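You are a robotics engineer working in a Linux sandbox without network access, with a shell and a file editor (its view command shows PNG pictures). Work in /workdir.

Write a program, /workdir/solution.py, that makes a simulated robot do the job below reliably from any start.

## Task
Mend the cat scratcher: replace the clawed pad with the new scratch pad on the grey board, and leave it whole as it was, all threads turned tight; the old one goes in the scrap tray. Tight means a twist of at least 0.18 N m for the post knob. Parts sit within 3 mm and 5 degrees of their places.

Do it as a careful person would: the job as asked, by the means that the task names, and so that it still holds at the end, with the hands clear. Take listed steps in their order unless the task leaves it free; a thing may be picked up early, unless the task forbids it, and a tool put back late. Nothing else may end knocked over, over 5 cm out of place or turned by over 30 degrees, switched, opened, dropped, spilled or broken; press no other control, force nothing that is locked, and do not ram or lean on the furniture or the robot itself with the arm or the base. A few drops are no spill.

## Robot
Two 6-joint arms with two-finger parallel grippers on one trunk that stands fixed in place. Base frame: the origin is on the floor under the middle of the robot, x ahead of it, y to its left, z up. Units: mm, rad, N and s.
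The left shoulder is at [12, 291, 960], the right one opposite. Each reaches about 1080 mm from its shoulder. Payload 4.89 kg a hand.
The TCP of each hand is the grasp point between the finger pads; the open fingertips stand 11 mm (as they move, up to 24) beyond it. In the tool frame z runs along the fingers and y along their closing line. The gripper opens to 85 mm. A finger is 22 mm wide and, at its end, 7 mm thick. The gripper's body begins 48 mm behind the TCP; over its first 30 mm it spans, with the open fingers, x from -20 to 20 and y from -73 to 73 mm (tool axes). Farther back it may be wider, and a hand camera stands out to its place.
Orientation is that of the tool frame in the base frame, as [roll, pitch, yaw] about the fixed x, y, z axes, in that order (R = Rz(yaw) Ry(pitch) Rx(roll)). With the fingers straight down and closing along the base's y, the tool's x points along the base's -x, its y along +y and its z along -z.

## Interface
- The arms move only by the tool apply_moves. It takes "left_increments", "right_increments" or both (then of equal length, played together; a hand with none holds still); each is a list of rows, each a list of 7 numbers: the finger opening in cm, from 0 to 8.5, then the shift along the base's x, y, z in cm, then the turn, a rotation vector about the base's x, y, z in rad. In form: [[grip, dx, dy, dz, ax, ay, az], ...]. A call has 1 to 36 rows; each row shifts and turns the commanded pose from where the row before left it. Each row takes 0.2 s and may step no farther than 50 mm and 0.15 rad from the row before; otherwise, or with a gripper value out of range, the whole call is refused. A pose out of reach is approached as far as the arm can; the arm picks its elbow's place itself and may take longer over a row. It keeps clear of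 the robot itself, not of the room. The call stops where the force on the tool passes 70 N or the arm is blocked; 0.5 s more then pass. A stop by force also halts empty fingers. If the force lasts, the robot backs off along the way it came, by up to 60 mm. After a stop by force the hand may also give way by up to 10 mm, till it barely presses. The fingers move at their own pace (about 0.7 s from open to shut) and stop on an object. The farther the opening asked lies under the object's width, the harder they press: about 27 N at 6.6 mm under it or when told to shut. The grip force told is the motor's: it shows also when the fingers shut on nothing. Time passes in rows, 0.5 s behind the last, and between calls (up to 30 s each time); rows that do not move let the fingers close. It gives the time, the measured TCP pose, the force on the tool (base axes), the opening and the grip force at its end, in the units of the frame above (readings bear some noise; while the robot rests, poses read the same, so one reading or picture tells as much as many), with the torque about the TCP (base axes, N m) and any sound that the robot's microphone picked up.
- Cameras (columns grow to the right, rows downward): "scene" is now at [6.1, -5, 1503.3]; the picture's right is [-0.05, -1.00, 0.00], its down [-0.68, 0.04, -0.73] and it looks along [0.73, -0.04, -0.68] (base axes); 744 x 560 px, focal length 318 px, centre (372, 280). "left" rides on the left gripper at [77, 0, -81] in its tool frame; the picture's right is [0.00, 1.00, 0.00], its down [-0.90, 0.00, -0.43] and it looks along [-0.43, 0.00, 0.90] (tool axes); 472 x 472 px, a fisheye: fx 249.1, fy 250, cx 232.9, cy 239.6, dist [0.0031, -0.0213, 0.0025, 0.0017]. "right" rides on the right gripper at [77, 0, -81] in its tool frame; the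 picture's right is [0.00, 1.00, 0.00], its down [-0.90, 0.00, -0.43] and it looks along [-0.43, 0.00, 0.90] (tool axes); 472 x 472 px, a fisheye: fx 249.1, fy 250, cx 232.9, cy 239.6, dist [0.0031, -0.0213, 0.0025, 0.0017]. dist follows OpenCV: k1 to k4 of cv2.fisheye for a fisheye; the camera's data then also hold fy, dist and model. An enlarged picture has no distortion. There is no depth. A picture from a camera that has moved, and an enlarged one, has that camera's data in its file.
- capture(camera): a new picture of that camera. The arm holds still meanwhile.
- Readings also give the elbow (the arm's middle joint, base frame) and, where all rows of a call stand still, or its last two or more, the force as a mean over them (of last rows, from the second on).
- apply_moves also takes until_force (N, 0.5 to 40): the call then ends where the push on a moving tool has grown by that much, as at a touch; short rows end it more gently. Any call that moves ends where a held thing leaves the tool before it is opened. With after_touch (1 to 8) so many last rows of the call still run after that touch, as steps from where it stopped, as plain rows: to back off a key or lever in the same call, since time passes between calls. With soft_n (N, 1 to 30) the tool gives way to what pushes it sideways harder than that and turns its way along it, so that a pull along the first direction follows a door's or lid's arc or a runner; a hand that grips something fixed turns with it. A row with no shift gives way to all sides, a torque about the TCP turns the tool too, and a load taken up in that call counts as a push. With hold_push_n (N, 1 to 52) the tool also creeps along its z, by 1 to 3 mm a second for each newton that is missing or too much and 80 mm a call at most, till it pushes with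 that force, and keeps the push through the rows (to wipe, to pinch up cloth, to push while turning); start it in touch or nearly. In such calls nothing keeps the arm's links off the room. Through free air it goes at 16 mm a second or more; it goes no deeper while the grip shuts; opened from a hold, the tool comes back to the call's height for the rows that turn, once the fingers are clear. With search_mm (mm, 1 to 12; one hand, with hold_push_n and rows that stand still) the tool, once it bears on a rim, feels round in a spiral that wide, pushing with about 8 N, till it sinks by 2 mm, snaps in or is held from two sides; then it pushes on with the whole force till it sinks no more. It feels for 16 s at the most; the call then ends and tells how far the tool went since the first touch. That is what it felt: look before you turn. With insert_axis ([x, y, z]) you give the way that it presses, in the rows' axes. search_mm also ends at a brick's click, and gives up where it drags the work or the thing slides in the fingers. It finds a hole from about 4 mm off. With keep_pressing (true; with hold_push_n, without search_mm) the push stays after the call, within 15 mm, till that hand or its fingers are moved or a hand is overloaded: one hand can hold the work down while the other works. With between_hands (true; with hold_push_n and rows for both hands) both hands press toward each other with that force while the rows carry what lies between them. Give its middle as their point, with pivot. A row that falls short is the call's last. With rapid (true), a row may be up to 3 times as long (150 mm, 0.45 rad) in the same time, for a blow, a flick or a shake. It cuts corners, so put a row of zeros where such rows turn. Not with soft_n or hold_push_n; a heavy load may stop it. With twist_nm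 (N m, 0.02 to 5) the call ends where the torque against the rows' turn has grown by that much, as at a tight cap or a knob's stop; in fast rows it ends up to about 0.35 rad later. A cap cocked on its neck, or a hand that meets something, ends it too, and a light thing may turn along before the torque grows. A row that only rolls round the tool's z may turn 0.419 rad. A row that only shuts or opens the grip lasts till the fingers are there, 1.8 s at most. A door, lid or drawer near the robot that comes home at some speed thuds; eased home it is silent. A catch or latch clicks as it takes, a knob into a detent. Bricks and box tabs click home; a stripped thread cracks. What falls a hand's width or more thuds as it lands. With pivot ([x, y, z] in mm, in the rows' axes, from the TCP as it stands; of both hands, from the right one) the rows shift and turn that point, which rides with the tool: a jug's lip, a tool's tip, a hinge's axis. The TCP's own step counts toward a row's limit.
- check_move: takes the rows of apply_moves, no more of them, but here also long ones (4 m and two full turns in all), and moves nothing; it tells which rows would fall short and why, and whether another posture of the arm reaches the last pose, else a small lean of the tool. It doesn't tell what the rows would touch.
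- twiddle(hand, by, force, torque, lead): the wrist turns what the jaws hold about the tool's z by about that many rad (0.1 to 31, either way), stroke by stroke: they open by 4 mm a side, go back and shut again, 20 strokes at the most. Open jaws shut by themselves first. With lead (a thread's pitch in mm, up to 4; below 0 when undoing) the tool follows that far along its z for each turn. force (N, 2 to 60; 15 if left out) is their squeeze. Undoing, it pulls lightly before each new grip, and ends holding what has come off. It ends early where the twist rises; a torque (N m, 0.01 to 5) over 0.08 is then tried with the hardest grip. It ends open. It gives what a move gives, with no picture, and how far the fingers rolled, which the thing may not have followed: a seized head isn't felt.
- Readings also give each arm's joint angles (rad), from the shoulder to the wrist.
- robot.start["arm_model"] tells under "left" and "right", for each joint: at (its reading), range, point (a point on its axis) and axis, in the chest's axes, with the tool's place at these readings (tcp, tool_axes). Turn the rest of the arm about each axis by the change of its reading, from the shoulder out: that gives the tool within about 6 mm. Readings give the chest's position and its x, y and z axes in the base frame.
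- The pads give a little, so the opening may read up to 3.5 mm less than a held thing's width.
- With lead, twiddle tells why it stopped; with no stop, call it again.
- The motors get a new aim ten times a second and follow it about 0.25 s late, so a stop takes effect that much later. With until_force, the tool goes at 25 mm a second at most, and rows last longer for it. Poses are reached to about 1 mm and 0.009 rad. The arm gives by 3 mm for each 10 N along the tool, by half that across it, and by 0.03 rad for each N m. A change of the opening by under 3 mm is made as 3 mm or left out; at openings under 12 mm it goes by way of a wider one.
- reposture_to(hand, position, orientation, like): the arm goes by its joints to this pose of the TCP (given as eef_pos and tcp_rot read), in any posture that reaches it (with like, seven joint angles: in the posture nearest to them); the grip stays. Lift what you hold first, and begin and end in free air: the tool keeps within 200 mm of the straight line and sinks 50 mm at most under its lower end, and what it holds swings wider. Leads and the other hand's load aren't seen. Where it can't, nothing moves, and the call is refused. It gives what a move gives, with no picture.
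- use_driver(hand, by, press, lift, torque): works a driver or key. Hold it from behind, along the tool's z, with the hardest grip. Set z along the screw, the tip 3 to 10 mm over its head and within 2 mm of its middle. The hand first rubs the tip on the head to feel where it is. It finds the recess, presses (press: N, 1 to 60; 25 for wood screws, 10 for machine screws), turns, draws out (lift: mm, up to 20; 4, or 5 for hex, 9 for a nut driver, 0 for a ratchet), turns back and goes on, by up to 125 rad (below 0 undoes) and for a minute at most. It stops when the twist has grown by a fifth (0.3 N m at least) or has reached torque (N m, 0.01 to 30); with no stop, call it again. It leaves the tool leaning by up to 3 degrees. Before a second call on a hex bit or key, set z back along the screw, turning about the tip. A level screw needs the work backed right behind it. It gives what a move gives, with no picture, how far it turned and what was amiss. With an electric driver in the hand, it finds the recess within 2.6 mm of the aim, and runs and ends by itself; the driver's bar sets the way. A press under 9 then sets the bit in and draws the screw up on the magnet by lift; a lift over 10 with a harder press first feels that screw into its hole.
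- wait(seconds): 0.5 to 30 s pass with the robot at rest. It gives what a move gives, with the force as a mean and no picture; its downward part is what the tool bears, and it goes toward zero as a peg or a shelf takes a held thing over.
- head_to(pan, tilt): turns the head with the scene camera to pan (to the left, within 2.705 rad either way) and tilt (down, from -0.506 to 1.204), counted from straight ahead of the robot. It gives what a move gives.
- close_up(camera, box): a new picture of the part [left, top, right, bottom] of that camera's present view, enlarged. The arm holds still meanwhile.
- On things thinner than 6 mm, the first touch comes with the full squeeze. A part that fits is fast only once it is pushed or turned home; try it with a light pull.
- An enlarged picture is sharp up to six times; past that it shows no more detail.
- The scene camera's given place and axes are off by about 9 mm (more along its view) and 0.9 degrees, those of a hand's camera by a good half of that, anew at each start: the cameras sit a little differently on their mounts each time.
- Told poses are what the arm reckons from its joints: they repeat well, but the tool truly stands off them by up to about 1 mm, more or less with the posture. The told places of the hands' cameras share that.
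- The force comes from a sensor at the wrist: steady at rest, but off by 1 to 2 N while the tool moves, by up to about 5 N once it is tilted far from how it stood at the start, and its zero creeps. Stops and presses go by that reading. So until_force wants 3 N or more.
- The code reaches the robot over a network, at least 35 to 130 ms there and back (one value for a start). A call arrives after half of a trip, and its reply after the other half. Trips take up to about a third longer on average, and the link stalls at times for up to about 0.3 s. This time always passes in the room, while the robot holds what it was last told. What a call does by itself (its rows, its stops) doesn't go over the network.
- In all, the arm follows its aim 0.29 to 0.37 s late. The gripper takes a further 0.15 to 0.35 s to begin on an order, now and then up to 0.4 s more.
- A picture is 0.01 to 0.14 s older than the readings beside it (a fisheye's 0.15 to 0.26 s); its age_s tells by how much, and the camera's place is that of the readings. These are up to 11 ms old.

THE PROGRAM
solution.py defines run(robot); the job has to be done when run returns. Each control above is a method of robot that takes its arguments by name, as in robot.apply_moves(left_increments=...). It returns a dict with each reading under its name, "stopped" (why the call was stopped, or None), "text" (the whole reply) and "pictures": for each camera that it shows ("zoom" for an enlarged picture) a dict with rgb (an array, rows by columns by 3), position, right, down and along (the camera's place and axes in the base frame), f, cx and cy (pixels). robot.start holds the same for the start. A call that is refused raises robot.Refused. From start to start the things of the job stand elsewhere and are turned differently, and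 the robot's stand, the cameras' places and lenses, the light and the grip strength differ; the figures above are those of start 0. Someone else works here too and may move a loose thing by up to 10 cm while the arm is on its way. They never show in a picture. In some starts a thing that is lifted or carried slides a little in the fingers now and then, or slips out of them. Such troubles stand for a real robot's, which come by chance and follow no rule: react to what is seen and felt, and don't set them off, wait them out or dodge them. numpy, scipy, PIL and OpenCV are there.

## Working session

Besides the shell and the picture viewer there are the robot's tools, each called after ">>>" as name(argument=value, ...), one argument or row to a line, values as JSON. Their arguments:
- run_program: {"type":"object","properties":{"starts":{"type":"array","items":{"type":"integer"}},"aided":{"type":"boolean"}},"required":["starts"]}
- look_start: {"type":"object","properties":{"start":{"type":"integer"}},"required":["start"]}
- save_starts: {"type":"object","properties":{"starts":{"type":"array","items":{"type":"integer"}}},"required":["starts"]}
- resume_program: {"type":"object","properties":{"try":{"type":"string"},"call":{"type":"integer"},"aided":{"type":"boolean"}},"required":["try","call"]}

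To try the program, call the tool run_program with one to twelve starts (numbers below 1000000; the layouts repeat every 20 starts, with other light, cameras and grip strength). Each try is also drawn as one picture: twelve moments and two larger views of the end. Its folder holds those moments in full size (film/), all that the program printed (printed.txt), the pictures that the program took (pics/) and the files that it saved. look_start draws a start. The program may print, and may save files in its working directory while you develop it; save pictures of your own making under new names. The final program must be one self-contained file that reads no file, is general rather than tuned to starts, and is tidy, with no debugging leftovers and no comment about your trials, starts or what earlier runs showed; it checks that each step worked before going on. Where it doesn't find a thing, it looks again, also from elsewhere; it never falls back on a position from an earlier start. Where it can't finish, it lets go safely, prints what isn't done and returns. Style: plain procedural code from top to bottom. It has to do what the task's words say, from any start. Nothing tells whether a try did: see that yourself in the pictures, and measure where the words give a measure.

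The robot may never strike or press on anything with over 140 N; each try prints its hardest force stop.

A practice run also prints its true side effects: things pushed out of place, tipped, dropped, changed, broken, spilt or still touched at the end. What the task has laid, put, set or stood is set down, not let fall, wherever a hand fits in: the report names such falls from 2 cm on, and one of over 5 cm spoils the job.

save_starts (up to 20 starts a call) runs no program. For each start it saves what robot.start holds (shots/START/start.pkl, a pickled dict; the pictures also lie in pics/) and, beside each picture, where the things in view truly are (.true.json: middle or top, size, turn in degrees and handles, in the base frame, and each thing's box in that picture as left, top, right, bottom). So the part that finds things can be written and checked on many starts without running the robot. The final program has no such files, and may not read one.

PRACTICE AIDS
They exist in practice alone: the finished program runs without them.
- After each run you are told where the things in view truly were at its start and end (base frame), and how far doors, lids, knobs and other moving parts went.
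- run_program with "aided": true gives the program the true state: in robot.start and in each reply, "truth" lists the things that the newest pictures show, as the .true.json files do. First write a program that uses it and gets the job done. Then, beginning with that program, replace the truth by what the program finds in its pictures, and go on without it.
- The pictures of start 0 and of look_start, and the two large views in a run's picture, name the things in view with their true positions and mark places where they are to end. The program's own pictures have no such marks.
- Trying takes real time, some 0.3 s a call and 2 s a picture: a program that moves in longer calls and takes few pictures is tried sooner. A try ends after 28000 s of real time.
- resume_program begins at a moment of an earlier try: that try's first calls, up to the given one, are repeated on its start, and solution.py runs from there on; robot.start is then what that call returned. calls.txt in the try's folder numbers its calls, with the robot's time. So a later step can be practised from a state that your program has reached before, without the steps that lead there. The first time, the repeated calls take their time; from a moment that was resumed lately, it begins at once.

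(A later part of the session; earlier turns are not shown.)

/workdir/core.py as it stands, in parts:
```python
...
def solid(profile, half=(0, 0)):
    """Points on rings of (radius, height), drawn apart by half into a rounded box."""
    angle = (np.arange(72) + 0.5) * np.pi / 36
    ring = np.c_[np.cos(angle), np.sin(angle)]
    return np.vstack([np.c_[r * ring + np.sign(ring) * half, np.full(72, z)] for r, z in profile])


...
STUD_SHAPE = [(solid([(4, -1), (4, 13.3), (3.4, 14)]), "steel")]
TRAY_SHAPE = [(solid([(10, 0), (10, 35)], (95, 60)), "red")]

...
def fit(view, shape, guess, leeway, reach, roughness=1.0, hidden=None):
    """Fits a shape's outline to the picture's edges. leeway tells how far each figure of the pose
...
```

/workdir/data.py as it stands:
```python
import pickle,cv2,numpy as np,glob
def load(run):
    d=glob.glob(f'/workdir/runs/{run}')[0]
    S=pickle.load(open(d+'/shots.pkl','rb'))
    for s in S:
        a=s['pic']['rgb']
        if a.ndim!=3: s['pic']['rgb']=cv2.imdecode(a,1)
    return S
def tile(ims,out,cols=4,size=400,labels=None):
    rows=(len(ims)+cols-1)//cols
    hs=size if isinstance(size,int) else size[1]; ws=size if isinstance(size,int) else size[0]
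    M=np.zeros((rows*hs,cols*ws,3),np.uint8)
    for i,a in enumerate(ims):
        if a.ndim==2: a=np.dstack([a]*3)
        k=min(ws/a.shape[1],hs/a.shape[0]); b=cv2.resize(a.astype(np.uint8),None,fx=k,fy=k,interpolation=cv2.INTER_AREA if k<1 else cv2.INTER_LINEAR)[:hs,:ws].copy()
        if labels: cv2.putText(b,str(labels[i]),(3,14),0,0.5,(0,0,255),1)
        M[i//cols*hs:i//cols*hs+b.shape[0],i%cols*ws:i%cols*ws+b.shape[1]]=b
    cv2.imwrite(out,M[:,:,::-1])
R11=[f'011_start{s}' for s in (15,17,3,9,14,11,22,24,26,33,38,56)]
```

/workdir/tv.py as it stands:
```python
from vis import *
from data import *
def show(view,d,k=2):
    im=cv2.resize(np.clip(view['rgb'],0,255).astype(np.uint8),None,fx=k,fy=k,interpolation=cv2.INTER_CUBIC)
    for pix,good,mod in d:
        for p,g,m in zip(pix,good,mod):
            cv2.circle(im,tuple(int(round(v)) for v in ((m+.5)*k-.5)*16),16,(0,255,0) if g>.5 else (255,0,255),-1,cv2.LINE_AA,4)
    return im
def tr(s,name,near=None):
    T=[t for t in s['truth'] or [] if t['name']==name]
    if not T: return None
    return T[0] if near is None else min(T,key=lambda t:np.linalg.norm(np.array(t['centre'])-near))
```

```bash
cd /workdir; sed -n 350,560p core.py
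```

```text
            for k in np.linspace(0, 1, count + 1)]
    steps = [((position - here) / count, (b * a.inv()).as_rotvec()) for a, b in zip(path, path[1:])]
    stopped = play(hand, steps + still(0 if options else 2), **options)
    if stopped and not options:
        raise Retry("the arm was stopped on its way")
    return stopped


def settle_at(hand, position, turn):
    """Goes to a pose and takes out what is left of the arm's error."""
    for _ in range(3):
        move(hand, position, turn)
        if apart(hand_pose(hand)[0], position) < 0.35:
            break


def move_to_height(hand, height, step=40, **options):
    return move(hand, np.r_[hand_pose(hand)[0][:2], height], step=step, **options)


def roll_to(hand, yaw):
    angle = yaw - yaw_and_lean(hand, *hand_pose(hand))[0]
    count = int(abs(angle) / 0.4) + 1
    play(hand, [(0 * UP, UP * angle / count)] * count + still(1))


def set_fingers(hand, opening):
    job.opening[hand] = opening
    play(hand, still(1))


def go_home(hand):
    home = shoulder(hand) + [340, 180 * SIDE[hand], 100]
    if apart(hand_pose(hand)[0], home) > 10:
        if hand_pose(hand)[0][2] < job.clear - 3:
            move_to_height(hand, job.clear)
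        job.opening[hand] = 85
        move(hand, home, about_z(0.5 * SIDE[hand]))


def fly(hand, position, turn):
    """Goes to a pose over the top of everything, with the other arm out of the way."""
    if job.hand != hand:
        go_home(job.hand)
        job.hand = hand
    here = hand_pose(hand)[0]
    if apart(here, position) > 25 or (hand_pose(hand)[1] * turn.inv()).magnitude() > 0.3:
        if here[2] < job.clear - 3:
            move(hand, within_reach(hand, np.r_[here[:2], job.clear]))
        move(hand, within_reach(hand, np.r_[position[:2], max(position[2], job.clear)]), turn)
    move(hand, position, turn)


def look(camera, point=None, radius=None):
    """A picture from the corrected camera; with point and radius, an enlarged one of that part."""
    if point is None:
        picture = job.robot.capture(camera=camera)["pictures"][camera]
        job.whole[camera] = view_of(picture)
    else:
        whole = job.whole[camera]
        if camera in SIDE:
            position, turn = hand_pose(camera)
            whole.eye, whole.axes = position + turn.apply(job.mount[camera][0]), turn.apply(job.mount[camera][1])
        centre = project(corrected(whole, job.error[camera]), point)
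        size = whole.focal[0] * np.arctan(radius / np.linalg.norm(point - whole.eye))
        centre = np.clip(centre, size, np.array(whole.rgb.shape[1::-1]) - 1 - size)
        box = [int(v) for v in (*(centre - size), *(centre + size))]
        picture = job.robot.close_up(camera=camera, box=box)["pictures"]["zoom"]
    return corrected(view_of(picture), job.error[camera])


# ---------------------------------------------------------------- finding things

def sight_cap(hand):
    """Sights the knob from several sides. Returns the views, each with the seat as it showed it."""
    job.opening[hand] = 85
    yaw = easy_yaw(hand, job.post)
    fly(hand, within_reach(hand, job.post + about_z(yaw).apply([-40, 0, 140])), about_z(yaw))
    seat = spot_cap(look(hand))
    sightings = []
    for shift, roll in [(None, 0), (70, 0), (-70, 0), (0, -2.2), (0, 2.2), (0, 0)]:
        if seat is None:
            raise Retry("the knob is not in the hand camera's view")
        if shift is not None:
            move(hand, within_reach(hand, sightings[0][1] + about_z(yaw).apply([0, shift, 75])), about_z(yaw + roll))
        view = look(hand, seat + 10 * UP, 60)
        seat = spot_cap(view)
        sightings.append((view, seat))
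    if seat is None:
        raise Retry("the knob is not in the hand camera's view")
    return sightings


def solve_camera(sightings, height, height_error):
    """The camera's mounting error and the seat's place that make all sightings agree."""
    def misses(x):
        rows = [x[:3] / 20, x[3:6] / 0.03, [0.3 * (x[8] - height) / height_error]]
        for view, seat in sightings:
            true = corrected(view, x[:6])
            seen = view.axes @ (seat - view.eye)
            miss = true.axes @ (x[6:] - true.eye) - seen
            rows.append(miss - 0.6 * seen * (miss @ seen) / (seen @ seen))
        return np.concatenate(rows)

    result = least_squares(misses, np.r_[np.zeros(6), sightings[-1][1]])
    if np.abs(result.fun[7:]).max() > 2:
        raise Retry("the sightings of the knob disagree")
    return result.x[:6], result.x[6:]


def survey():
    """Finds the scratcher, sets the cameras right on its knob and maps the table."""
    job.error = {camera: np.zeros(6) for camera in job.whole}
    for hand in SIDE:
        go_home(hand)
    for pan, tilt in [(0, 0.75), (0.3, 0.6), (-0.3, 0.6), (0, 1.0)]:
        job.reading = job.robot.head_to(pan=pan, tilt=tilt)
        scene = look("scene")
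        seat = spot_cap(scene)
        seat = None if seat is None else spot_cap(look("scene", seat, 90))
        if seat is not None:
            break
    else:
        raise Retry("the scratcher is not in view")
    job.post, job.clear = seat, seat[2] + 90
    other, main = sorted(SIDE, key=lambda hand: spare_reach(hand, seat))
    sightings = {hand: sight_cap(hand) for hand in (other, main)}

    # The pictures leave the height open, so the shut fingers feel for the knob's top.
    post = solve_camera(sightings[main], sightings[main][-1][1][2], 8)[1]
    touch = post + (job.knob.height + SHUT_FINGERTIPS) * UP
    move(main, touch + 25 * UP)
    set_fingers(main, 0)
    if not move(main, touch - 25 * UP, step=1.5, until_force=4):
        raise Retry("the fingers did not meet the knob")
    height = hand_pose(main)[0][2] - job.knob.height - SHUT_FINGERTIPS
    job.clear, job.table = height + 64, height - SEAT_HEIGHT
    move_to_height(main, job.clear + 5)
    for hand in (other, main):
        job.error[hand], job.post = solve_camera(sightings[hand], height, 0.3)
    job.main = main
    job.error["scene"][:3] = scene.axes @ (job.post - seat)
    scene = corrected(scene, job.error["scene"])
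    map_bare_table(scene)
    for thing in (job.tray, job.new):
        seek(scene, thing, job.post, 600)


def refit(view, thing, guess, reach=8):
    """Fits a thing that lies loose near guess."""
    lean = 0.1 if thing.shape is PAD_SHAPE else 0.01
    pose, support = fit(view, thing.shape, guess, [15, 15, 5, 0.15 * (not thing.is_round), lean, lean],
                        reach, thing.roughness)
    if thing.roughness > 1:  # A rough outline tells the thing's distance badly.
        pose, support = fit(view, thing.shape, np.r_[pose[:2], guess[2], pose[3], 0, 0],
                            [15, 15, 0.2, 0.15, 0, 0], reach, thing.roughness)
    return pose, support


def seek(view, thing, centre, radius):
    """Looks for a loose thing in a view, and notes the match that is nearest to where it was."""
    others = [t for t in job.things if t is not thing and t.shape is thing.shape and t.pose is not None]
    guesses = likely_poses(view, thing, np.r_[centre[:2], job.table + 3], radius)
    fits = [refit(view, thing, guess, 12) for guess in guesses]
    fits = [(pose, support) for pose, support in fits
            if support > 0.7 and -12 < pose[2] - job.table < 45 and apart(pose, job.post) > 60
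            and all(apart(pose, other.pose) > 30 for other in others)]
    if fits:
        before = thing.pose
        thing.pose = max(fits, key=lambda f: f[1] - (0 if before is None else apart(f[0], before) / 2000))[0]
        thing.on_post = False
    return bool(fits)


def locate(thing):
    """Looks for a loose thing: where it was last, then with the head, then all round the scratcher."""
    ring = [job.post + about_z(angle).apply([250, 0, 0]) for angle in (2, -2, 1, -1, 3.1)]
    for spot in ([] if thing.pose is None else [thing.pose]) + [None] + ring:
        if spot is None:
            go_home(job.hand)
            found = seek(look("scene"), thing, job.post, 600)
        else:
            above = np.r_[spot[:2], job.clear]
            hand = max(SIDE, key=lambda h: min(spare_reach(h, above), 0) + (h == job.hand))
            job.opening[hand] = 85
            fly(hand, within_reach(hand, above), about_z(easy_yaw(hand, above)))
            found = seek(look(hand), thing, spot, 300)
        if found:
            return
    raise GiveUp(f"the {thing.name} is nowhere to be seen")


def sight_stud(hand):
    """Notes where the bare stud stands. Returns whether it was seen near where it was."""
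    view = look(hand, job.post + 7 * UP, 30)
    guesses = [job.post + [x, y, 0] for x in (0, -6, 6) for y in (0, -6, 6)]
    pose, support = best_fit([fit(view, STUD_SHAPE, upright(guess), [5, 5, 0, 0, 0, 0], 3) for guess in guesses])
    if support > 0.55:
        job.post = pose[:3]
    return support > 0.55


def find_post(hand):
    """Finds the stud again from above when the scratcher has been moved."""
    base = new_thing("base", [(solid([(BASE_RADIUS, 0), (BASE_RADIUS, 30)]), "tan")], roughness=4)
    base.radius, base.half = BASE_RADIUS, np.zeros(2)
    for side in (140, -140, 0):
        yaw = easy_yaw(hand, job.post)
        fly(hand, within_reach(hand, job.post + about_z(yaw).apply([40, side, 120])), about_z(yaw))
        view, before = look(hand), job.post
        for guess in likely_poses(view, base, np.r_[before[:2], job.table], 160)[:2]:
```

```bash
cd /workdir; sed -n 560,756p core.py
```

```text
        for guess in likely_poses(view, base, np.r_[before[:2], job.table], 160)[:2]:
            job.post = np.r_[fit(view, base.shape, guess, [20, 20, 0, 0, 0, 0], 25, 4)[0][:2], before[2]]
            if sight_stud(hand):
                return
        job.post = before
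    raise GiveUp("the post is nowhere to be seen")


def fit_on_post(view, thing, height, yaws):
    """Fits a thing that sits on the post at that height, from each of the yaws."""
    leeway = [0.5, 0.5, 0, 0.3, 0, 0] if not thing.is_round else [2, 2, 2, 0, 0, 0]
    return best_fit([fit(view, thing.shape[:1], upright([*job.post[:2], height], yaw), leeway, 9,
                         1.5 * thing.roughness) for yaw in yaws])


def study_post(hand, thing):
    """Looks whether a thing is uppermost on the post, and notes its pose if so. Returns the view."""
    job.opening[hand] = 85
    for _ in range(3):
        yaw = easy_yaw(hand, job.post) if thing.pose is None else grip_yaw(hand, thing, thing.pose)[0]
        above = np.r_[job.post[:2], job.clear] + about_z(yaw).apply(thing.grip * [1, 0, 0])
        fly(hand, within_reach(hand, above), about_z(yaw))
        if thing is not job.knob and not sight_stud(hand):
            find_post(hand)
            continue
        view = look(hand)
        pose, support = fit_on_post(view, thing, thing.seat, [0] if thing.is_round else np.arange(12) * np.pi / 12)
        thing.on_post = support > 0.45
        if not thing.on_post:
            return view
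        thing.pose = pose
        if thing.is_round or abs(wrap(pose[3] - yaw, np.pi)) < 0.1:
            return view
    raise Retry(f"the {thing.name} could not be seen squarely")


def yaw_beneath(view, pad):
    """The yaw of the pad that crosses under this one."""
    rough = new_thing("pad", PAD_SHAPE, roughness=3)
    return fit_on_post(view, rough, pad.seat - pad.height, pad.pose[3] + np.radians([60, 75, 90, 105, 120]))[0][3]


# ---------------------------------------------------------------- moving things

def room_at(points, but):
    """Level distance of points from the scratcher's base and from the loose things but one."""
    gaps = [gap_to(points, t, t.pose) for t in job.things if t is not but and t.pose is not None and not t.on_post]
    return np.min([apart(points, job.post) - BASE_RADIUS] + gaps, axis=0)


def grip_yaw(hand, thing, pose):
    """The best yaw for a hand that holds a thing at pose, and the reach it then has to spare."""
    middle = easy_yaw(hand, pose)
    yaws = middle + (np.linspace(-2.6, 2.6, 21) if thing.is_round else wrap(pose[3] - middle + np.array([0, np.pi])))
    options = []
    for yaw in yaws[np.abs(yaws - middle) < ROLL_RANGE - 0.1]:
        tcp = upright(pose[:3] + about_z(yaw).apply(thing.grip), yaw)
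        on_post = apart(pose, job.post) < 15
        spare = spare_reach(hand, np.r_[tcp[:2], job.clear if on_post else tcp[2] + 100])
        merit = min(spare, 25) - 3 * abs(yaw - middle)
        if not on_post:
            fingers = placed([[0, side * (thing.radius + 15), 0] for side in (-1, 1)], tcp)
            camera_and_body = placed([[-90, 0, 0], [0, 60, 0], [0, -60, 0]], tcp)
            merit += min(room_at(fingers, thing).min(), 20) + min(apart(camera_and_body, job.post).min(), 115)
        options.append((merit, yaw, spare))
    return max(options)[1:]


def reaches(hand, thing, pose):
    return grip_yaw(hand, thing, pose)[1] > 8


def choose_spot(thing, hands):
    """A bare spot beside or before the scratcher, for a thing that all these hands must reach."""
    room = np.minimum(job.room, room_at(job.grid, thing))
    for pose in job.kept_free:
        room = np.minimum(room, gap_to(job.grid, job.new, pose))
    away = apart(job.grid, job.post)
    usable = (away > 165) & (job.grid[..., 0] < job.post[0] + 70)
    for hand in hands:
        usable &= apart(job.grid, shoulder(hand)) > 450
        usable &= spare_reach(hand, shoulder(hand) * [1, 1, 0] + job.clear * UP) > apart(job.grid, shoulder(hand)) + 10
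    options = []
    for yaw in [0] if thing.is_round else np.arange(12) * np.pi / 12:
        shifts = [np.rint(about_z(yaw).apply([k * thing.half[0] / 4, 0, 0])[:2]).astype(int) for k in (-1, 0, 1)]
        least = np.min([np.roll(room, shift, (0, 1)) for shift in shifts], axis=0)
        merit = np.where(usable & (least > thing.radius + 8), np.minimum(least - thing.radius, 35) - away / 25, -np.inf)
        cell = np.unravel_index(np.argmax(merit), merit.shape)
        options.append((merit[cell], upright(job.grid[cell], yaw)))
    merit, spot = max(options, key=lambda option: option[0])
    if np.isinf(merit):
        raise GiveUp(f"there is no room to put the {thing.name} down")
    return spot


def take(hand, thing):
    """Grips a thing and lifts it clear."""
    for _ in range(4):
        before = thing.pose
        if thing.on_post:
            study_post(hand, thing)
            seen = thing.on_post
        else:
            yaw = grip_yaw(hand, thing, before)[0]
            job.opening[hand] = 85
            fly(hand, before[:3] + about_z(yaw).apply(thing.grip) + 85 * UP, about_z(yaw))
            seen = seek(look(hand), thing, before, 130)
        if not seen or not reaches(hand, thing, thing.pose):
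            raise Retry(f"the {thing.name} is not where it was")
        if apart(before, thing.pose) < 8 and (thing.is_round or abs(wrap(before[3] - thing.pose[3], np.pi)) < 0.1):
            break
    else:
        raise Retry(f"the {thing.name} does not keep its place")

    if thing.on_post or not thing.is_round:
        yaw = grip_yaw(hand, thing, thing.pose)[0]
    turn = about_z(yaw)
    end = np.sign(np.cos(yaw - thing.pose[3]))
    grip_point = placed(thing.grip * [end, 1, 1], thing.pose)
    job.opening[hand] = 2 * thing.radius + 20
    settle_at(hand, np.r_[grip_point[:2], max(grip_point[2] + 45, hand_pose(hand)[0][2] * thing.on_post)], turn)
    blocked = move_to_height(hand, grip_point[2], step=5, until_force=6)
    move(hand, hand_pose(hand)[0] + 3 * UP if blocked else grip_point, turn)
    pose, support = fit(look(hand), thing.shape[:1], thing.pose, [5, 5, 2, 0.1 * (not thing.is_round), 0, 0],
                        6, 1.5 * thing.roughness)
    if blocked or support < 0.45 or apart(pose, thing.pose) > 4:
        raise Retry(f"the fingers did not get round the {thing.name}")
    thing.pose[3] = pose[3]
    set_fingers(hand, 2 * thing.radius - 14)
    job.held = thing
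    if thing.on_post and move_to_height(hand, job.clear, step=4, until_force=5):
        move_to_height(hand, grip_point[2], step=4, until_force=5)
        let_go(hand)
        raise Retry(f"the {thing.name} sticks on the post")
    move_to_height(hand, max(grip_point[2] + 50, hand_pose(hand)[0][2]), step=15)


def pose_in_hand(hand):
    """The pose of the held thing in the hand's own axes; it may have slid since it was gripped."""
    thing = job.held
    position, turn = hand_pose(hand)
    view = look(hand, position - 10 * UP, 48) if thing.is_round else look(hand)
    view.eye, view.axes = turn.inv().apply(view.eye - position), turn.inv().apply(view.axes)

    def behind_fingers(points):
        return (np.abs(points[:, 0]) < 13) & (np.abs(points[:, 1]) > thing.radius - 9)

    leeway = [8, 1, 3, 0.03 * (not thing.is_round), 0, 0.1]
    for guesses in ([(0, 0)], [(x, pitch) for x in (-10, 0, 10) for pitch in (-0.25, 0, 0.25)]):
        pose, support = best_fit([
            fit(view, thing.shape, [*Rotation.from_rotvec([0, pitch, 0]).apply([x, 0, 0] - thing.grip), 0, 0, pitch],
                leeway, 8, thing.roughness, behind_fingers) for x, pitch in guesses])
        if support > 0.65:
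            break
    return pose if support > 0.4 else upright(-thing.grip)


def hand_pose_for(goal, yaw, in_hand):
    """The pose of a hand that brings the thing it holds upright to the goal."""
    turn = about_z(yaw) * turn_of(in_hand).inv()
    return goal[:3] - turn.apply(in_hand[:3]), turn


def let_go(hand):
    opening, job.held = 2 * job.held.radius + 18, None
    set_fingers(hand, opening)


def lower_onto(hand, goal, yaw):
    """Sets the held thing down from just over the goal. Returns whether it came to rest there."""
    thing = job.held
    position, turn = hand_pose_for(goal, yaw, pose_in_hand(hand))
    above = np.r_[position[:2], hand_pose(hand)[0][2]]
    move(hand, above, turn)
    touched = move(hand, position - 12 * UP, step=3, until_force=4)
    if not touched or hand_pose(hand)[0][2] > position[2] + 8:
        move(hand, above)
        return False
    let_go(hand)
    thing.pose, thing.on_post = upright(goal[:3], yaw), False
    job.opening[hand] = 2 * thing.radius + 18
    move_to_height(hand, position[2] + 85, step=20)
    if not seek(look(hand), thing, goal, 60):
        raise Retry(f"the {thing.name} is not where it was put")
    return True


def park(hand, spot=None):
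    """Sets the held thing down on a bare spot of the table."""
    thing = job.held
    for _ in range(3):
        spot = choose_spot(thing, [hand]) if spot is None else spot
        yaw = grip_yaw(hand, thing, spot)[0]
        fly(hand, spot[:3] + about_z(yaw).apply(thing.grip) + 35 * UP, about_z(yaw))
        if lower_onto(hand, spot, yaw):
            return
        job.kept_free.append(spot)
```

```bash
cd /workdir; sed -n 318,356p core.py; cat aided.py | head -330
```

```text
    return yaw, (turn * about_z(-yaw)).as_rotvec()


def play(hand, steps, **options):
    """Plays (shift, turn) steps. Returns whether they were cut short; raises Retry if a load is lost."""
    rows = [[float(v) for v in (job.opening[hand] / 10, *np.divide(shift, 10), *turn)] for shift, turn in steps]
    for first in range(0, len(rows), 36):
        job.reading = job.robot.apply_moves(**{hand + "_increments": rows[first:first + 36]}, **options)
        stopped = bool(job.reading["stopped"])
        if stopped:
            break
    if job.held:
        if stopped:
            job.reading = job.robot.wait(seconds=0.5)
        if job.reading[hand + "_grip_width"] < 2 * job.held.radius - 7:
            name, job.held = job.held.name, None
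            raise Retry(f"the {name} left the fingers")
    return stopped


def still(count):
    return [(0 * UP, 0 * UP)] * count


def move(hand, position, turn=None, step=40, **options):
    """Goes straight to a pose. Returns whether a touch that was watched for ended the move."""
    here, now = hand_pose(hand)
    yaw, lean = yaw_and_lean(hand, here, now)
    end_yaw, end_lean = (yaw, lean) if turn is None else yaw_and_lean(hand, position, turn)
    swing = abs(end_yaw - yaw) + np.linalg.norm(end_lean - lean)
    count = int(max(np.linalg.norm(position - here) / step, swing / 0.14)) + 1
    path = [Rotation.from_rotvec(lean + (end_lean - lean) * k) * about_z(yaw + (end_yaw - yaw) * k)
            for k in np.linspace(0, 1, count + 1)]
    steps = [((position - here) / count, (b * a.inv()).as_rotvec()) for a, b in zip(path, path[1:])]
    stopped = play(hand, steps + still(0 if options else 2), **options)
    if stopped and not options:
        raise Retry("the arm was stopped on its way")
    return stopped

import numpy as np, pickle, cv2
from scipy.spatial.transform import Rotation as Rot
S={"gleft":85,"gright":85}; SH=[]; SIDE={"left":1,"right":-1}
def note(r):
    if "left_eef_pos" in r: S["r"]=r
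    if r.get("truth"): S["truth"]=r["truth"]
    if "sound" in r.get("text",""): print("SOUND",r["time"],[l for l in r["text"].split("\n") if "sound" in l])
    return r
def pose(h):
    r=S["r"]; return np.array(r[h+"_eef_pos"]), Rot.from_euler("xyz", r[h+"_tcp_rot"])
def down(yaw): return Rot.from_euler("xyz",[np.pi,0,np.pi+yaw])
def u(a): return np.array([np.cos(a),np.sin(a)])
def wrap(a,p=2*np.pi): return (a+p/2)%p-p/2
def az(h,p):
    d=np.array(p[:2])-[60,420*SIDE[h]]
    return np.arctan2(d[1],d[0])+SIDE[h]*np.arcsin(133/np.linalg.norm(d))
def spare(h,p,z):
    return np.hypot(np.sqrt(816**2-(z+242-960)**2)+100,133)-np.linalg.norm(np.array(p[:2])-[60,420*SIDE[h]])
def yaw_of(h):
    p,R=pose(h); y=R.as_matrix()[:,1]; a=az(h,p)
    return a+wrap(np.arctan2(-y[0],y[1])-a)
def show(r,h,tag=""):
    print(tag,"t",r["time"],"stop",(r["stopped"] or "")[:90],"pos",r[h+"_eef_pos"],"F",r[h+"_ft_force"],"M",r[h+"_moment"],"w",r[h+"_grip_width"],"gf",r[h+"_gripper_force"])
def go(h,p=None,yaw=None,grip=None,step=40,tag="",tilt=np.zeros(3),settle=0,**kw):
    p0,R0=pose(h)
    if grip is not None: S["g"+h]=grip
    g=S["g"+h]
    p=p0 if p is None else np.array(p,float)
    y0=yaw_of(h)
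    y1=y0 if yaw is None else az(h,p)+wrap(yaw-az(h,p))
    t0=(R0*down(y0).inv()).as_rotvec(); t1=t0 if yaw is None else np.array(tilt)
    n=int(max(1,np.ceil(np.linalg.norm(p-p0)/step),np.ceil((abs(y1-y0)+np.linalg.norm(t1-t0))/0.14)))
    Rs=[Rot.from_rotvec(t0+(t1-t0)*i/n)*down(y0+(y1-y0)*i/n) for i in range(n+1)]
    rows=[[g/10,*((p-p0)/n/10),*(Rs[i+1]*Rs[i].inv()).as_rotvec()] for i in range(n)]+[[g/10,0,0,0,0,0,0]]*settle
    for i in range(0,len(rows),36):
        r=note(S["robot"].apply_moves(**{h+"_increments":[[float(v) for v in x] for x in rows[i:i+36]]},**kw))
        if r["stopped"]: break
    if tag or r["stopped"]: show(r,h,tag)
    e=np.linalg.norm(pose(h)[0]-p)
    if e>3 and not r["stopped"]: print("SHORT",h,p,pose(h)[0],r["text"][-300:])
    if S.get("held"): watch(h)
    return r
def trim(h,p,yaw):
    for i in range(3):
        go(h,p,yaw,settle=1); e=pose(h)[0]-p
        if np.linalg.norm(e[:2])<0.35: break
    print("   trim",i,e.round(1))
def project(pic,P):
    c=(np.array(P)-pic["position"])@np.array([pic["right"],pic["down"],pic["along"]]).T
    r=np.hypot(c[0],c[1]); th=np.arctan2(r,c[2])
    return np.array([pic["cx"],pic["cy"]])+pic["f"]*c[:2]/r*(th if "dist" in pic else np.tan(th))
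def keep(r,h,key,tag):
    p=dict(r["pictures"][key]); note(r)
    p["rgb"]=cv2.imencode(".png",p["rgb"])[1]
    SH.append(dict(tag=tag,hand=h,pic=p,read={k:v for k,v in S["r"].items() if k not in("pictures","text","truth")},truth=r.get("truth")))
    return r["pictures"][key]
def snap(h,tag): return keep(S["robot"].capture(camera=h),h,h,tag)
def zoom(h,tag,P,rad):
    p,R=pose(h); M=R.as_matrix()
    cam=dict(position=p+M@[77,0,-81],right=M@[0,1,0],down=M@[-.903,0,-.43],along=M@[-.43,0,.903],f=249,cx=236,cy=236,dist=0)
    c=project(cam,P); s=249*np.arctan(rad/np.linalg.norm(cam["position"]-P))
    box=[int(np.clip(v,0,471)) for v in (c[0]-s,c[1]-s,c[0]+s,c[1]+s)]
    return keep(S["robot"].close_up(camera=h,box=box),h,"zoom",tag)
def get(name,near=None):
    T=[t for t in S["truth"] if t["name"]==name]
    if not T: return None
    return T[0] if near is None else min(T,key=lambda t:np.linalg.norm(np.array(t["centre"])-near))
def watch(h):
    p,R=pose(h); t=get(S["held"],p)
    if t: print("      held",S["held"],"t",S["r"]["time"],"tcp",p.round(),"in tool",R.inv().apply(np.array(t["centre"])-p).round(1),"tilt",t["tilt"],"w",S["r"][h+"_grip_width"])
def home(h): 
    p,_=pose(h)
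    if p[2]<1000 : go(h,[p[0],p[1],1000])
    go(h,[400,600*SIDE[h],1060],0.5*SIDE[h],grip=85)
def use(h):
    o="left" if h=="right" else "right"
    if abs(pose(o)[0][1])<580 or pose(o)[0][0]>420: home(o)
DIM={"post knob":(38,11,0),"post collar":(52,17,0),"scratch pad":(54,11,35),"clawed pad":(54,11,35)}
def pick_yaw(h,c,a,off):
    c=np.array(c[:2]); ks=[a+k*np.pi for k in range(-3,4) if abs(a+k*np.pi-az(h,c))<2.75]
    return max(ks,key=lambda k:min(spare(h,c+off*u(k),985),30)-abs(k)*0.1)
def pick(h,name,near,onpost=False):
    use(h); w,dz,off=DIM[name]; t=get(name,near) if get(name,near) and np.linalg.norm(np.array(get(name,near)["centre"])-near)<160 else S["known"][name]
    for i in range(3):
        c=np.array(t["centre"],float); a=pick_yaw(h,c,np.radians(t["yaw"]),off) if off else az(h,c)
        g=c[:2]+off*u(a)
        go(h,[*g,1000],a,grip=85,settle=2)
        if not onpost: go(h,[*g,c[2]+100],a,settle=2)
        snap(h,"look "+name); t2=get(name,c); zoom(h,"look "+name,np.array(t2["centre"],float),100 if off else 45)
        if np.linalg.norm(np.array(t2["centre"])-c)<3: break
        print("MOVED",name,c,t2); t=t2
    go(h,[*g,c[2]+dz],a,step=20,grip=w+22)
    snap(h,"at "+name); t3=get(name,c)
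    if np.linalg.norm(np.array(t3["centre"])-c)>3: print("MOVED LATE",name,c,t3)
    go(h,grip=w-14,tag="grip "+name); S["held"]=name
    go(h,[*g,985 if onpost else c[2]+60],step=10,settle=2); snap(h,"held "+name); watch(h)
    if not onpost: go(h,[*g,990],a)
def place(h,c,a):
    name=S["held"]; w,dz,off=DIM[name]; a=pick_yaw(h,c,a,off) if off else az(h,c); g=np.array(c[:2])+off*u(a)
    go(h,[*g,990],a); go(h,[*g,c[2]+dz+25],a,settle=2); snap(h,"held low "+name); watch(h)
    go(h,[*g,c[2]+dz-15],a,step=3,until_force=4,tag="set "+name); S["held"]=None
    go(h,grip=w+16); go(h,[*g,c[2]+100],settle=2); snap(h,"parked "+name); S["known"][name]=get(name,np.array(c)); go(h,[*g,1000])
def mount(h,z,a):
    name=S["held"]; w,dz,off=DIM[name]; post=S["post"]; a=pick_yaw(h,post,a,off) if off else az(h,post); g=post+off*u(a)
    zc=990 if off or "collar" in name else 1000
    side=u(a+np.pi/2)*80 if off else u(a)*35
    if off and spare(h,g+side,zc)<spare(h,g-side,zc): side=-side
    if not off: side=u(a+np.pi/2)*55
    go(h,[*(g+side),zc],a,settle=2); snap(h,"side "+name); post=S["post"]=np.array(get("scratcher base")["centre"][:2]); zoom(h,"stud",np.array([*post,940]),30)
    g=post+off*u(a); go(h,[*g,zc],a,settle=2); snap(h,"held over "+name); t=get(name,pose(h)[0])
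    if not off: zoom(h,"held over "+name,np.array(t["centre"],float),42)
    g=pose(h)[0][:2]+post-t["centre"][:2]; trim(h,np.array([*g,zc-5]),a)
    dzz=pose(h)[0][2]+5-t["centre"][2]
    p=pose(h)[0]; go(h,[p[0],p[1],z+dzz-6],step=4,until_force=10,tag="mount "+name)
    if pose(h)[0][2]>z+dzz+4:
        r=note(S["robot"].apply_moves(**{h+"_increments":[[S["g"+h]/10,0,0,0,0,0,0]]*5},hold_push_n=8,search_mm=4)); show(r,h,"SEARCH")
    S["held"]=None; go(h,grip=w+16)
    if "knob" not in name:
        p=pose(h)[0]; go(h,[p[0],p[1],990],step=20,settle=2); snap(h,"mounted "+name); zoom(h,"mounted "+name,np.array([*post,z]),110 if off else 45)
def spot(h,rad,others,both=False):
    best=None
    for x in range(620,960,10):
        for y in range(-500,500,10):
            p=np.array([x,y]); 
            if spare(h,p,990)<40 or (both and min(spare(k,p,990) for k in SIDE)<5): continue
            cl=[x-590,560-abs(y),np.linalg.norm(p-S["post"])-135]
            for c,a,hx,hy in others:
                d=p-c[:2]; q=np.abs([d@u(a),d@u(a+np.pi/2)])-[hx,hy]; cl.append(np.linalg.norm(np.maximum(q,0))+min(q.max(),0))
            s=min(min(cl)-rad,15)-0.02*np.linalg.norm(p-S["post"])
            if best is None or s>best[0]: best=(s,p)
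    return best[1]
def run(robot):
    S["robot"]=robot; note(robot.start); S["known"]={}
    try: job(robot)
    finally: pickle.dump(SH,open("shots.pkl","wb"))
def job(robot):
    home("left"); home("right"); note(robot.head_to(pan=0,tilt=0.75))
    sc=snap("scene","scene")
    c=project(sc,[800,0,780]); s=sc["f"]*0.72
    keep(robot.close_up(camera="scene",box=[int(c[0]-s),int(c[1]-s*.75),int(c[0]+s),int(c[1]+s*.75)]),"scene","zoom","scene zoom")
    post=S["post"]=np.array(get("post knob")["centre"][:2]); tray=get("scrap"); new=get("scratch pad",np.array([780,-300,760])); S["known"]["new"]=new
    main=max(SIDE,key=lambda h:spare(h,post,1000)-SIDE[h]*15)
    for h in sorted(SIDE,key=lambda h:h==main):
        use(h); a=az(h,post); back=max(0,12-spare(h,post,1005)); d=post-[60,420*SIDE[h]]; d=d/np.linalg.norm(d); g=post-back*d
        K=np.array([*post,945.])
        for tag,p,y,tilt in [("far",[*(post-(back+70)*d),1060],a,0),("tilt",[*g,1015],a,0.5),("m",[*g,1005],a-2.2,0),("p",[*g,1005],a+2.2,0),("z",[*g,1005],a,0)]:
            go(h,p,y,tilt=np.array([d[1],-d[0],0])*tilt,settle=2)
            if tag in("far","z"): snap(h,"cal "+tag)
            zoom(h,"cal "+tag,K,48)
    h=main; post=S["post"]=np.array(get("post knob")["centre"][:2])
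    T={t["name"]:t for t in S["truth"]}
    others=[(np.array(tray["top"]),np.radians(tray["yaw"]),70,105)]
    if "grey board" in T: others.append((np.array(T["grey board"]["centre"]),np.radians(T["grey board"]["yaw"]),90,125))
    others.append((np.array(new["centre"]),np.radians(new["yaw"]),85,40))
    spots={}
    for name,rad in [("scratch pad",75),("post collar",40),("post knob",35)]:
        spots[name]=spot(h,rad,others); others.append((spots[name],0,rad,rad))
    print("main",main,spots)
    a=az(h,post); trim(h,np.array([*post,990]),a); go(h,[*post,960],a,step=15,grip=58)
    for i in range(4):
        r=note(robot.twiddle(hand=h,by=-31,force=20,lead=-1.25)); show(r,h,"undo")
        if r["stopped"]: break
    S["g"+h]=24; S["held"]="post knob"; p=pose(h)[0]; go(h,[p[0],p[1],1000],step=10,settle=2); snap(h,"held post knob"); watch(h)
    place(h,[*spots["post knob"],755],0)
    pick(h,"post collar",np.array([*post,927]),True); place(h,[*spots["post collar"],747],0)
    y5=np.radians(get("scratch pad",np.array([*post,905]))["yaw"])
    pick(h,"scratch pad",np.array([*post,905]),True); place(h,[*spots["scratch pad"],755],0); top=S["known"]["scratch pad"]
    y4=y5+np.pi/2
    ok=lambda k:spare(k,post+35*u(pick_yaw(k,post,y4,35)),1000)>3
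    k="left" if ok("left") else "right"; S["known"]["clawed pad"]=dict(centre=[*post,875],yaw=np.degrees(y4))
    pick(k,"clawed pad",np.array([*post,875]),True)
    if k=="right":
        p=spot(k,70,others,True); place(k,[*p,755],np.pi/2); pick("left","clawed pad",np.array([*p,755]))
    place("left",[*tray["top"][:2],759],np.radians(tray["yaw"]+90))
    S["known"]["scratch pad"]=new; S["truth"]=[new]
    pick("right","scratch pad",np.array(new["centre"])); k="right"
    if not ok("right"):
        p=spot(k,70,others,True); place(k,[*p,755],np.pi/2); k="left"; pick(k,"scratch pad",np.array([*p,755]))
    mount(k,875,y4)
    S["truth"]=[top]; pick(h,"scratch pad",np.array(top["centre"])); mount(h,905,y5)
    pick(h,"post collar",np.array(S["known"]["post collar"]["centre"])); mount(h,927,0)
    pick(h,"post knob",np.array(S["known"]["post knob"]["centre"])); mount(h,957,0)
    snap(h,"knob seated"); trim(h,np.array([*get("post knob")["centre"][:2],968]),az(h,post))
    for i in range(4):
        r=note(robot.twiddle(hand=h,by=31,force=20,lead=1.25,torque=0.2)); show(r,h,"do up")
        if r["stopped"]: break
    p=pose(h)[0]; go(h,p,az(h,p)+0.7); go(h,grip=24,settle=2,tag="regrip"); snap(h,"knob tight")
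    print([(t["name"],t["yaw"]) for t in S["truth"] if t["name"] in("post knob","scratcher base")])
    go(h,p-[0,0,3],settle=2,tag="press")
    for i in range(12):
        r=note(robot.apply_moves(**{h+"_increments":[[2.4,0,0,0,0,0,-0.04]]+[[2.4,0,0,0,0,0,0]]*3}))
        print("  tq",round(yaw_of(h),3),r[h+"_moment"],r[h+"_ft_force"],[(t["name"],t["yaw"]) for t in S["truth"] if t["name"] in("post knob","scratcher base")])
        if abs(r[h+"_moment"][2])>0.33: break
    go(h,grip=60); go(h,[p[0],p[1],1005],settle=2); snap(h,"final"); home(h)
```

```bash
cd /workdir; python - <<'E'
s=open('core.py').read()
s=s.replace('TRAY_SHAPE = [(solid([(10, 0), (10, 35)], (95, 60)), "red")]','TRAY_SHAPE = [(solid([(10, 0), (10, 35)], (94, 59)), "red")]')
s=s.replace('''    if thing.roughness > 1:  # A rough outline tells the thing's distance badly.
        pose, support = fit(view, thing.shape, np.r_[pose[:2], guess[2], pose[3], 0, 0],
                            [15, 15, 0.2, 0.15, 0, 0], reach, thing.roughness)
    return pose, support
''','''    if thing.roughness > 1:  # A rough outline tells the thing's distance badly.
        pose = fit(view, thing.shape, np.r_[pose[:2], guess[2], pose[3], 0, 0],
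                   [15, 15, 0.2, 0.15, 0, 0], reach, thing.roughness)[0]
    return pose, support
''')
open('core.py','w').write(s)
E
time python t10.py
```

```text
011_start15 [True, True] [-0.  1.] [ 8.  3. -0.] left [111, 100] 2.0
     []
011_start17 [True, True] [-2.  1.] [  9.  -7. -10.] right [48, 51] 2.0
     []
011_start3 [True, True] [-4. -1.] [ 12.  -4. -10.] right [-17, 75] 2.0
   relay there is no room to put the pad down
     []
011_start9 [True, True] [-1. -0.] [159. 699. -12.] right [-9, 64] 1.9
     []
011_start14 [True, True] [3. 3.] [-21.  10.  -1.] right [-3, 19] 2.0
     []
011_start11 [True, True] [-3. -1.] [600. 251.   2.] left [23, -28] 1.9
     []
011_start22 [True, True] [3. 7.] [13. -3. -8.] left [112, 41] 1.8
     []
011_start24 [True, True] [-8. -2.] [10. -2.  3.] left [76, 33] 1.9
     []
011_start26 [True, True] [1. 2.] [465. 500.  -2.] right [18, 69] 1.9
     []
011_start33 [True, True] [5. 3.] [ 2.  5. -0.] left [78, 13] 1.9
     []
011_start38 [True, True] [0. 0.] [-1.  1.  3.] left [90, 14] 2.0
     []
011_start56 [True, True] [6. 1.] [ 8. -5. -8.] left [65, 47] 2.0
     []
009_start1 [True, True] [-2. -2.] [ 6. -2. -3.] left [23, -26] 1.9
     [('look cla', True), ('parked c', True)]
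009_start5 [True, True] [5. 1.] [674. 130.   1.] right [-81, 47] 2.0
     [('look cla', True), ('parked c', True), ('look cla', True), ('parked c', True)]
real	0m33.568s
user	0m32.000s
sys	0m0.401s
```

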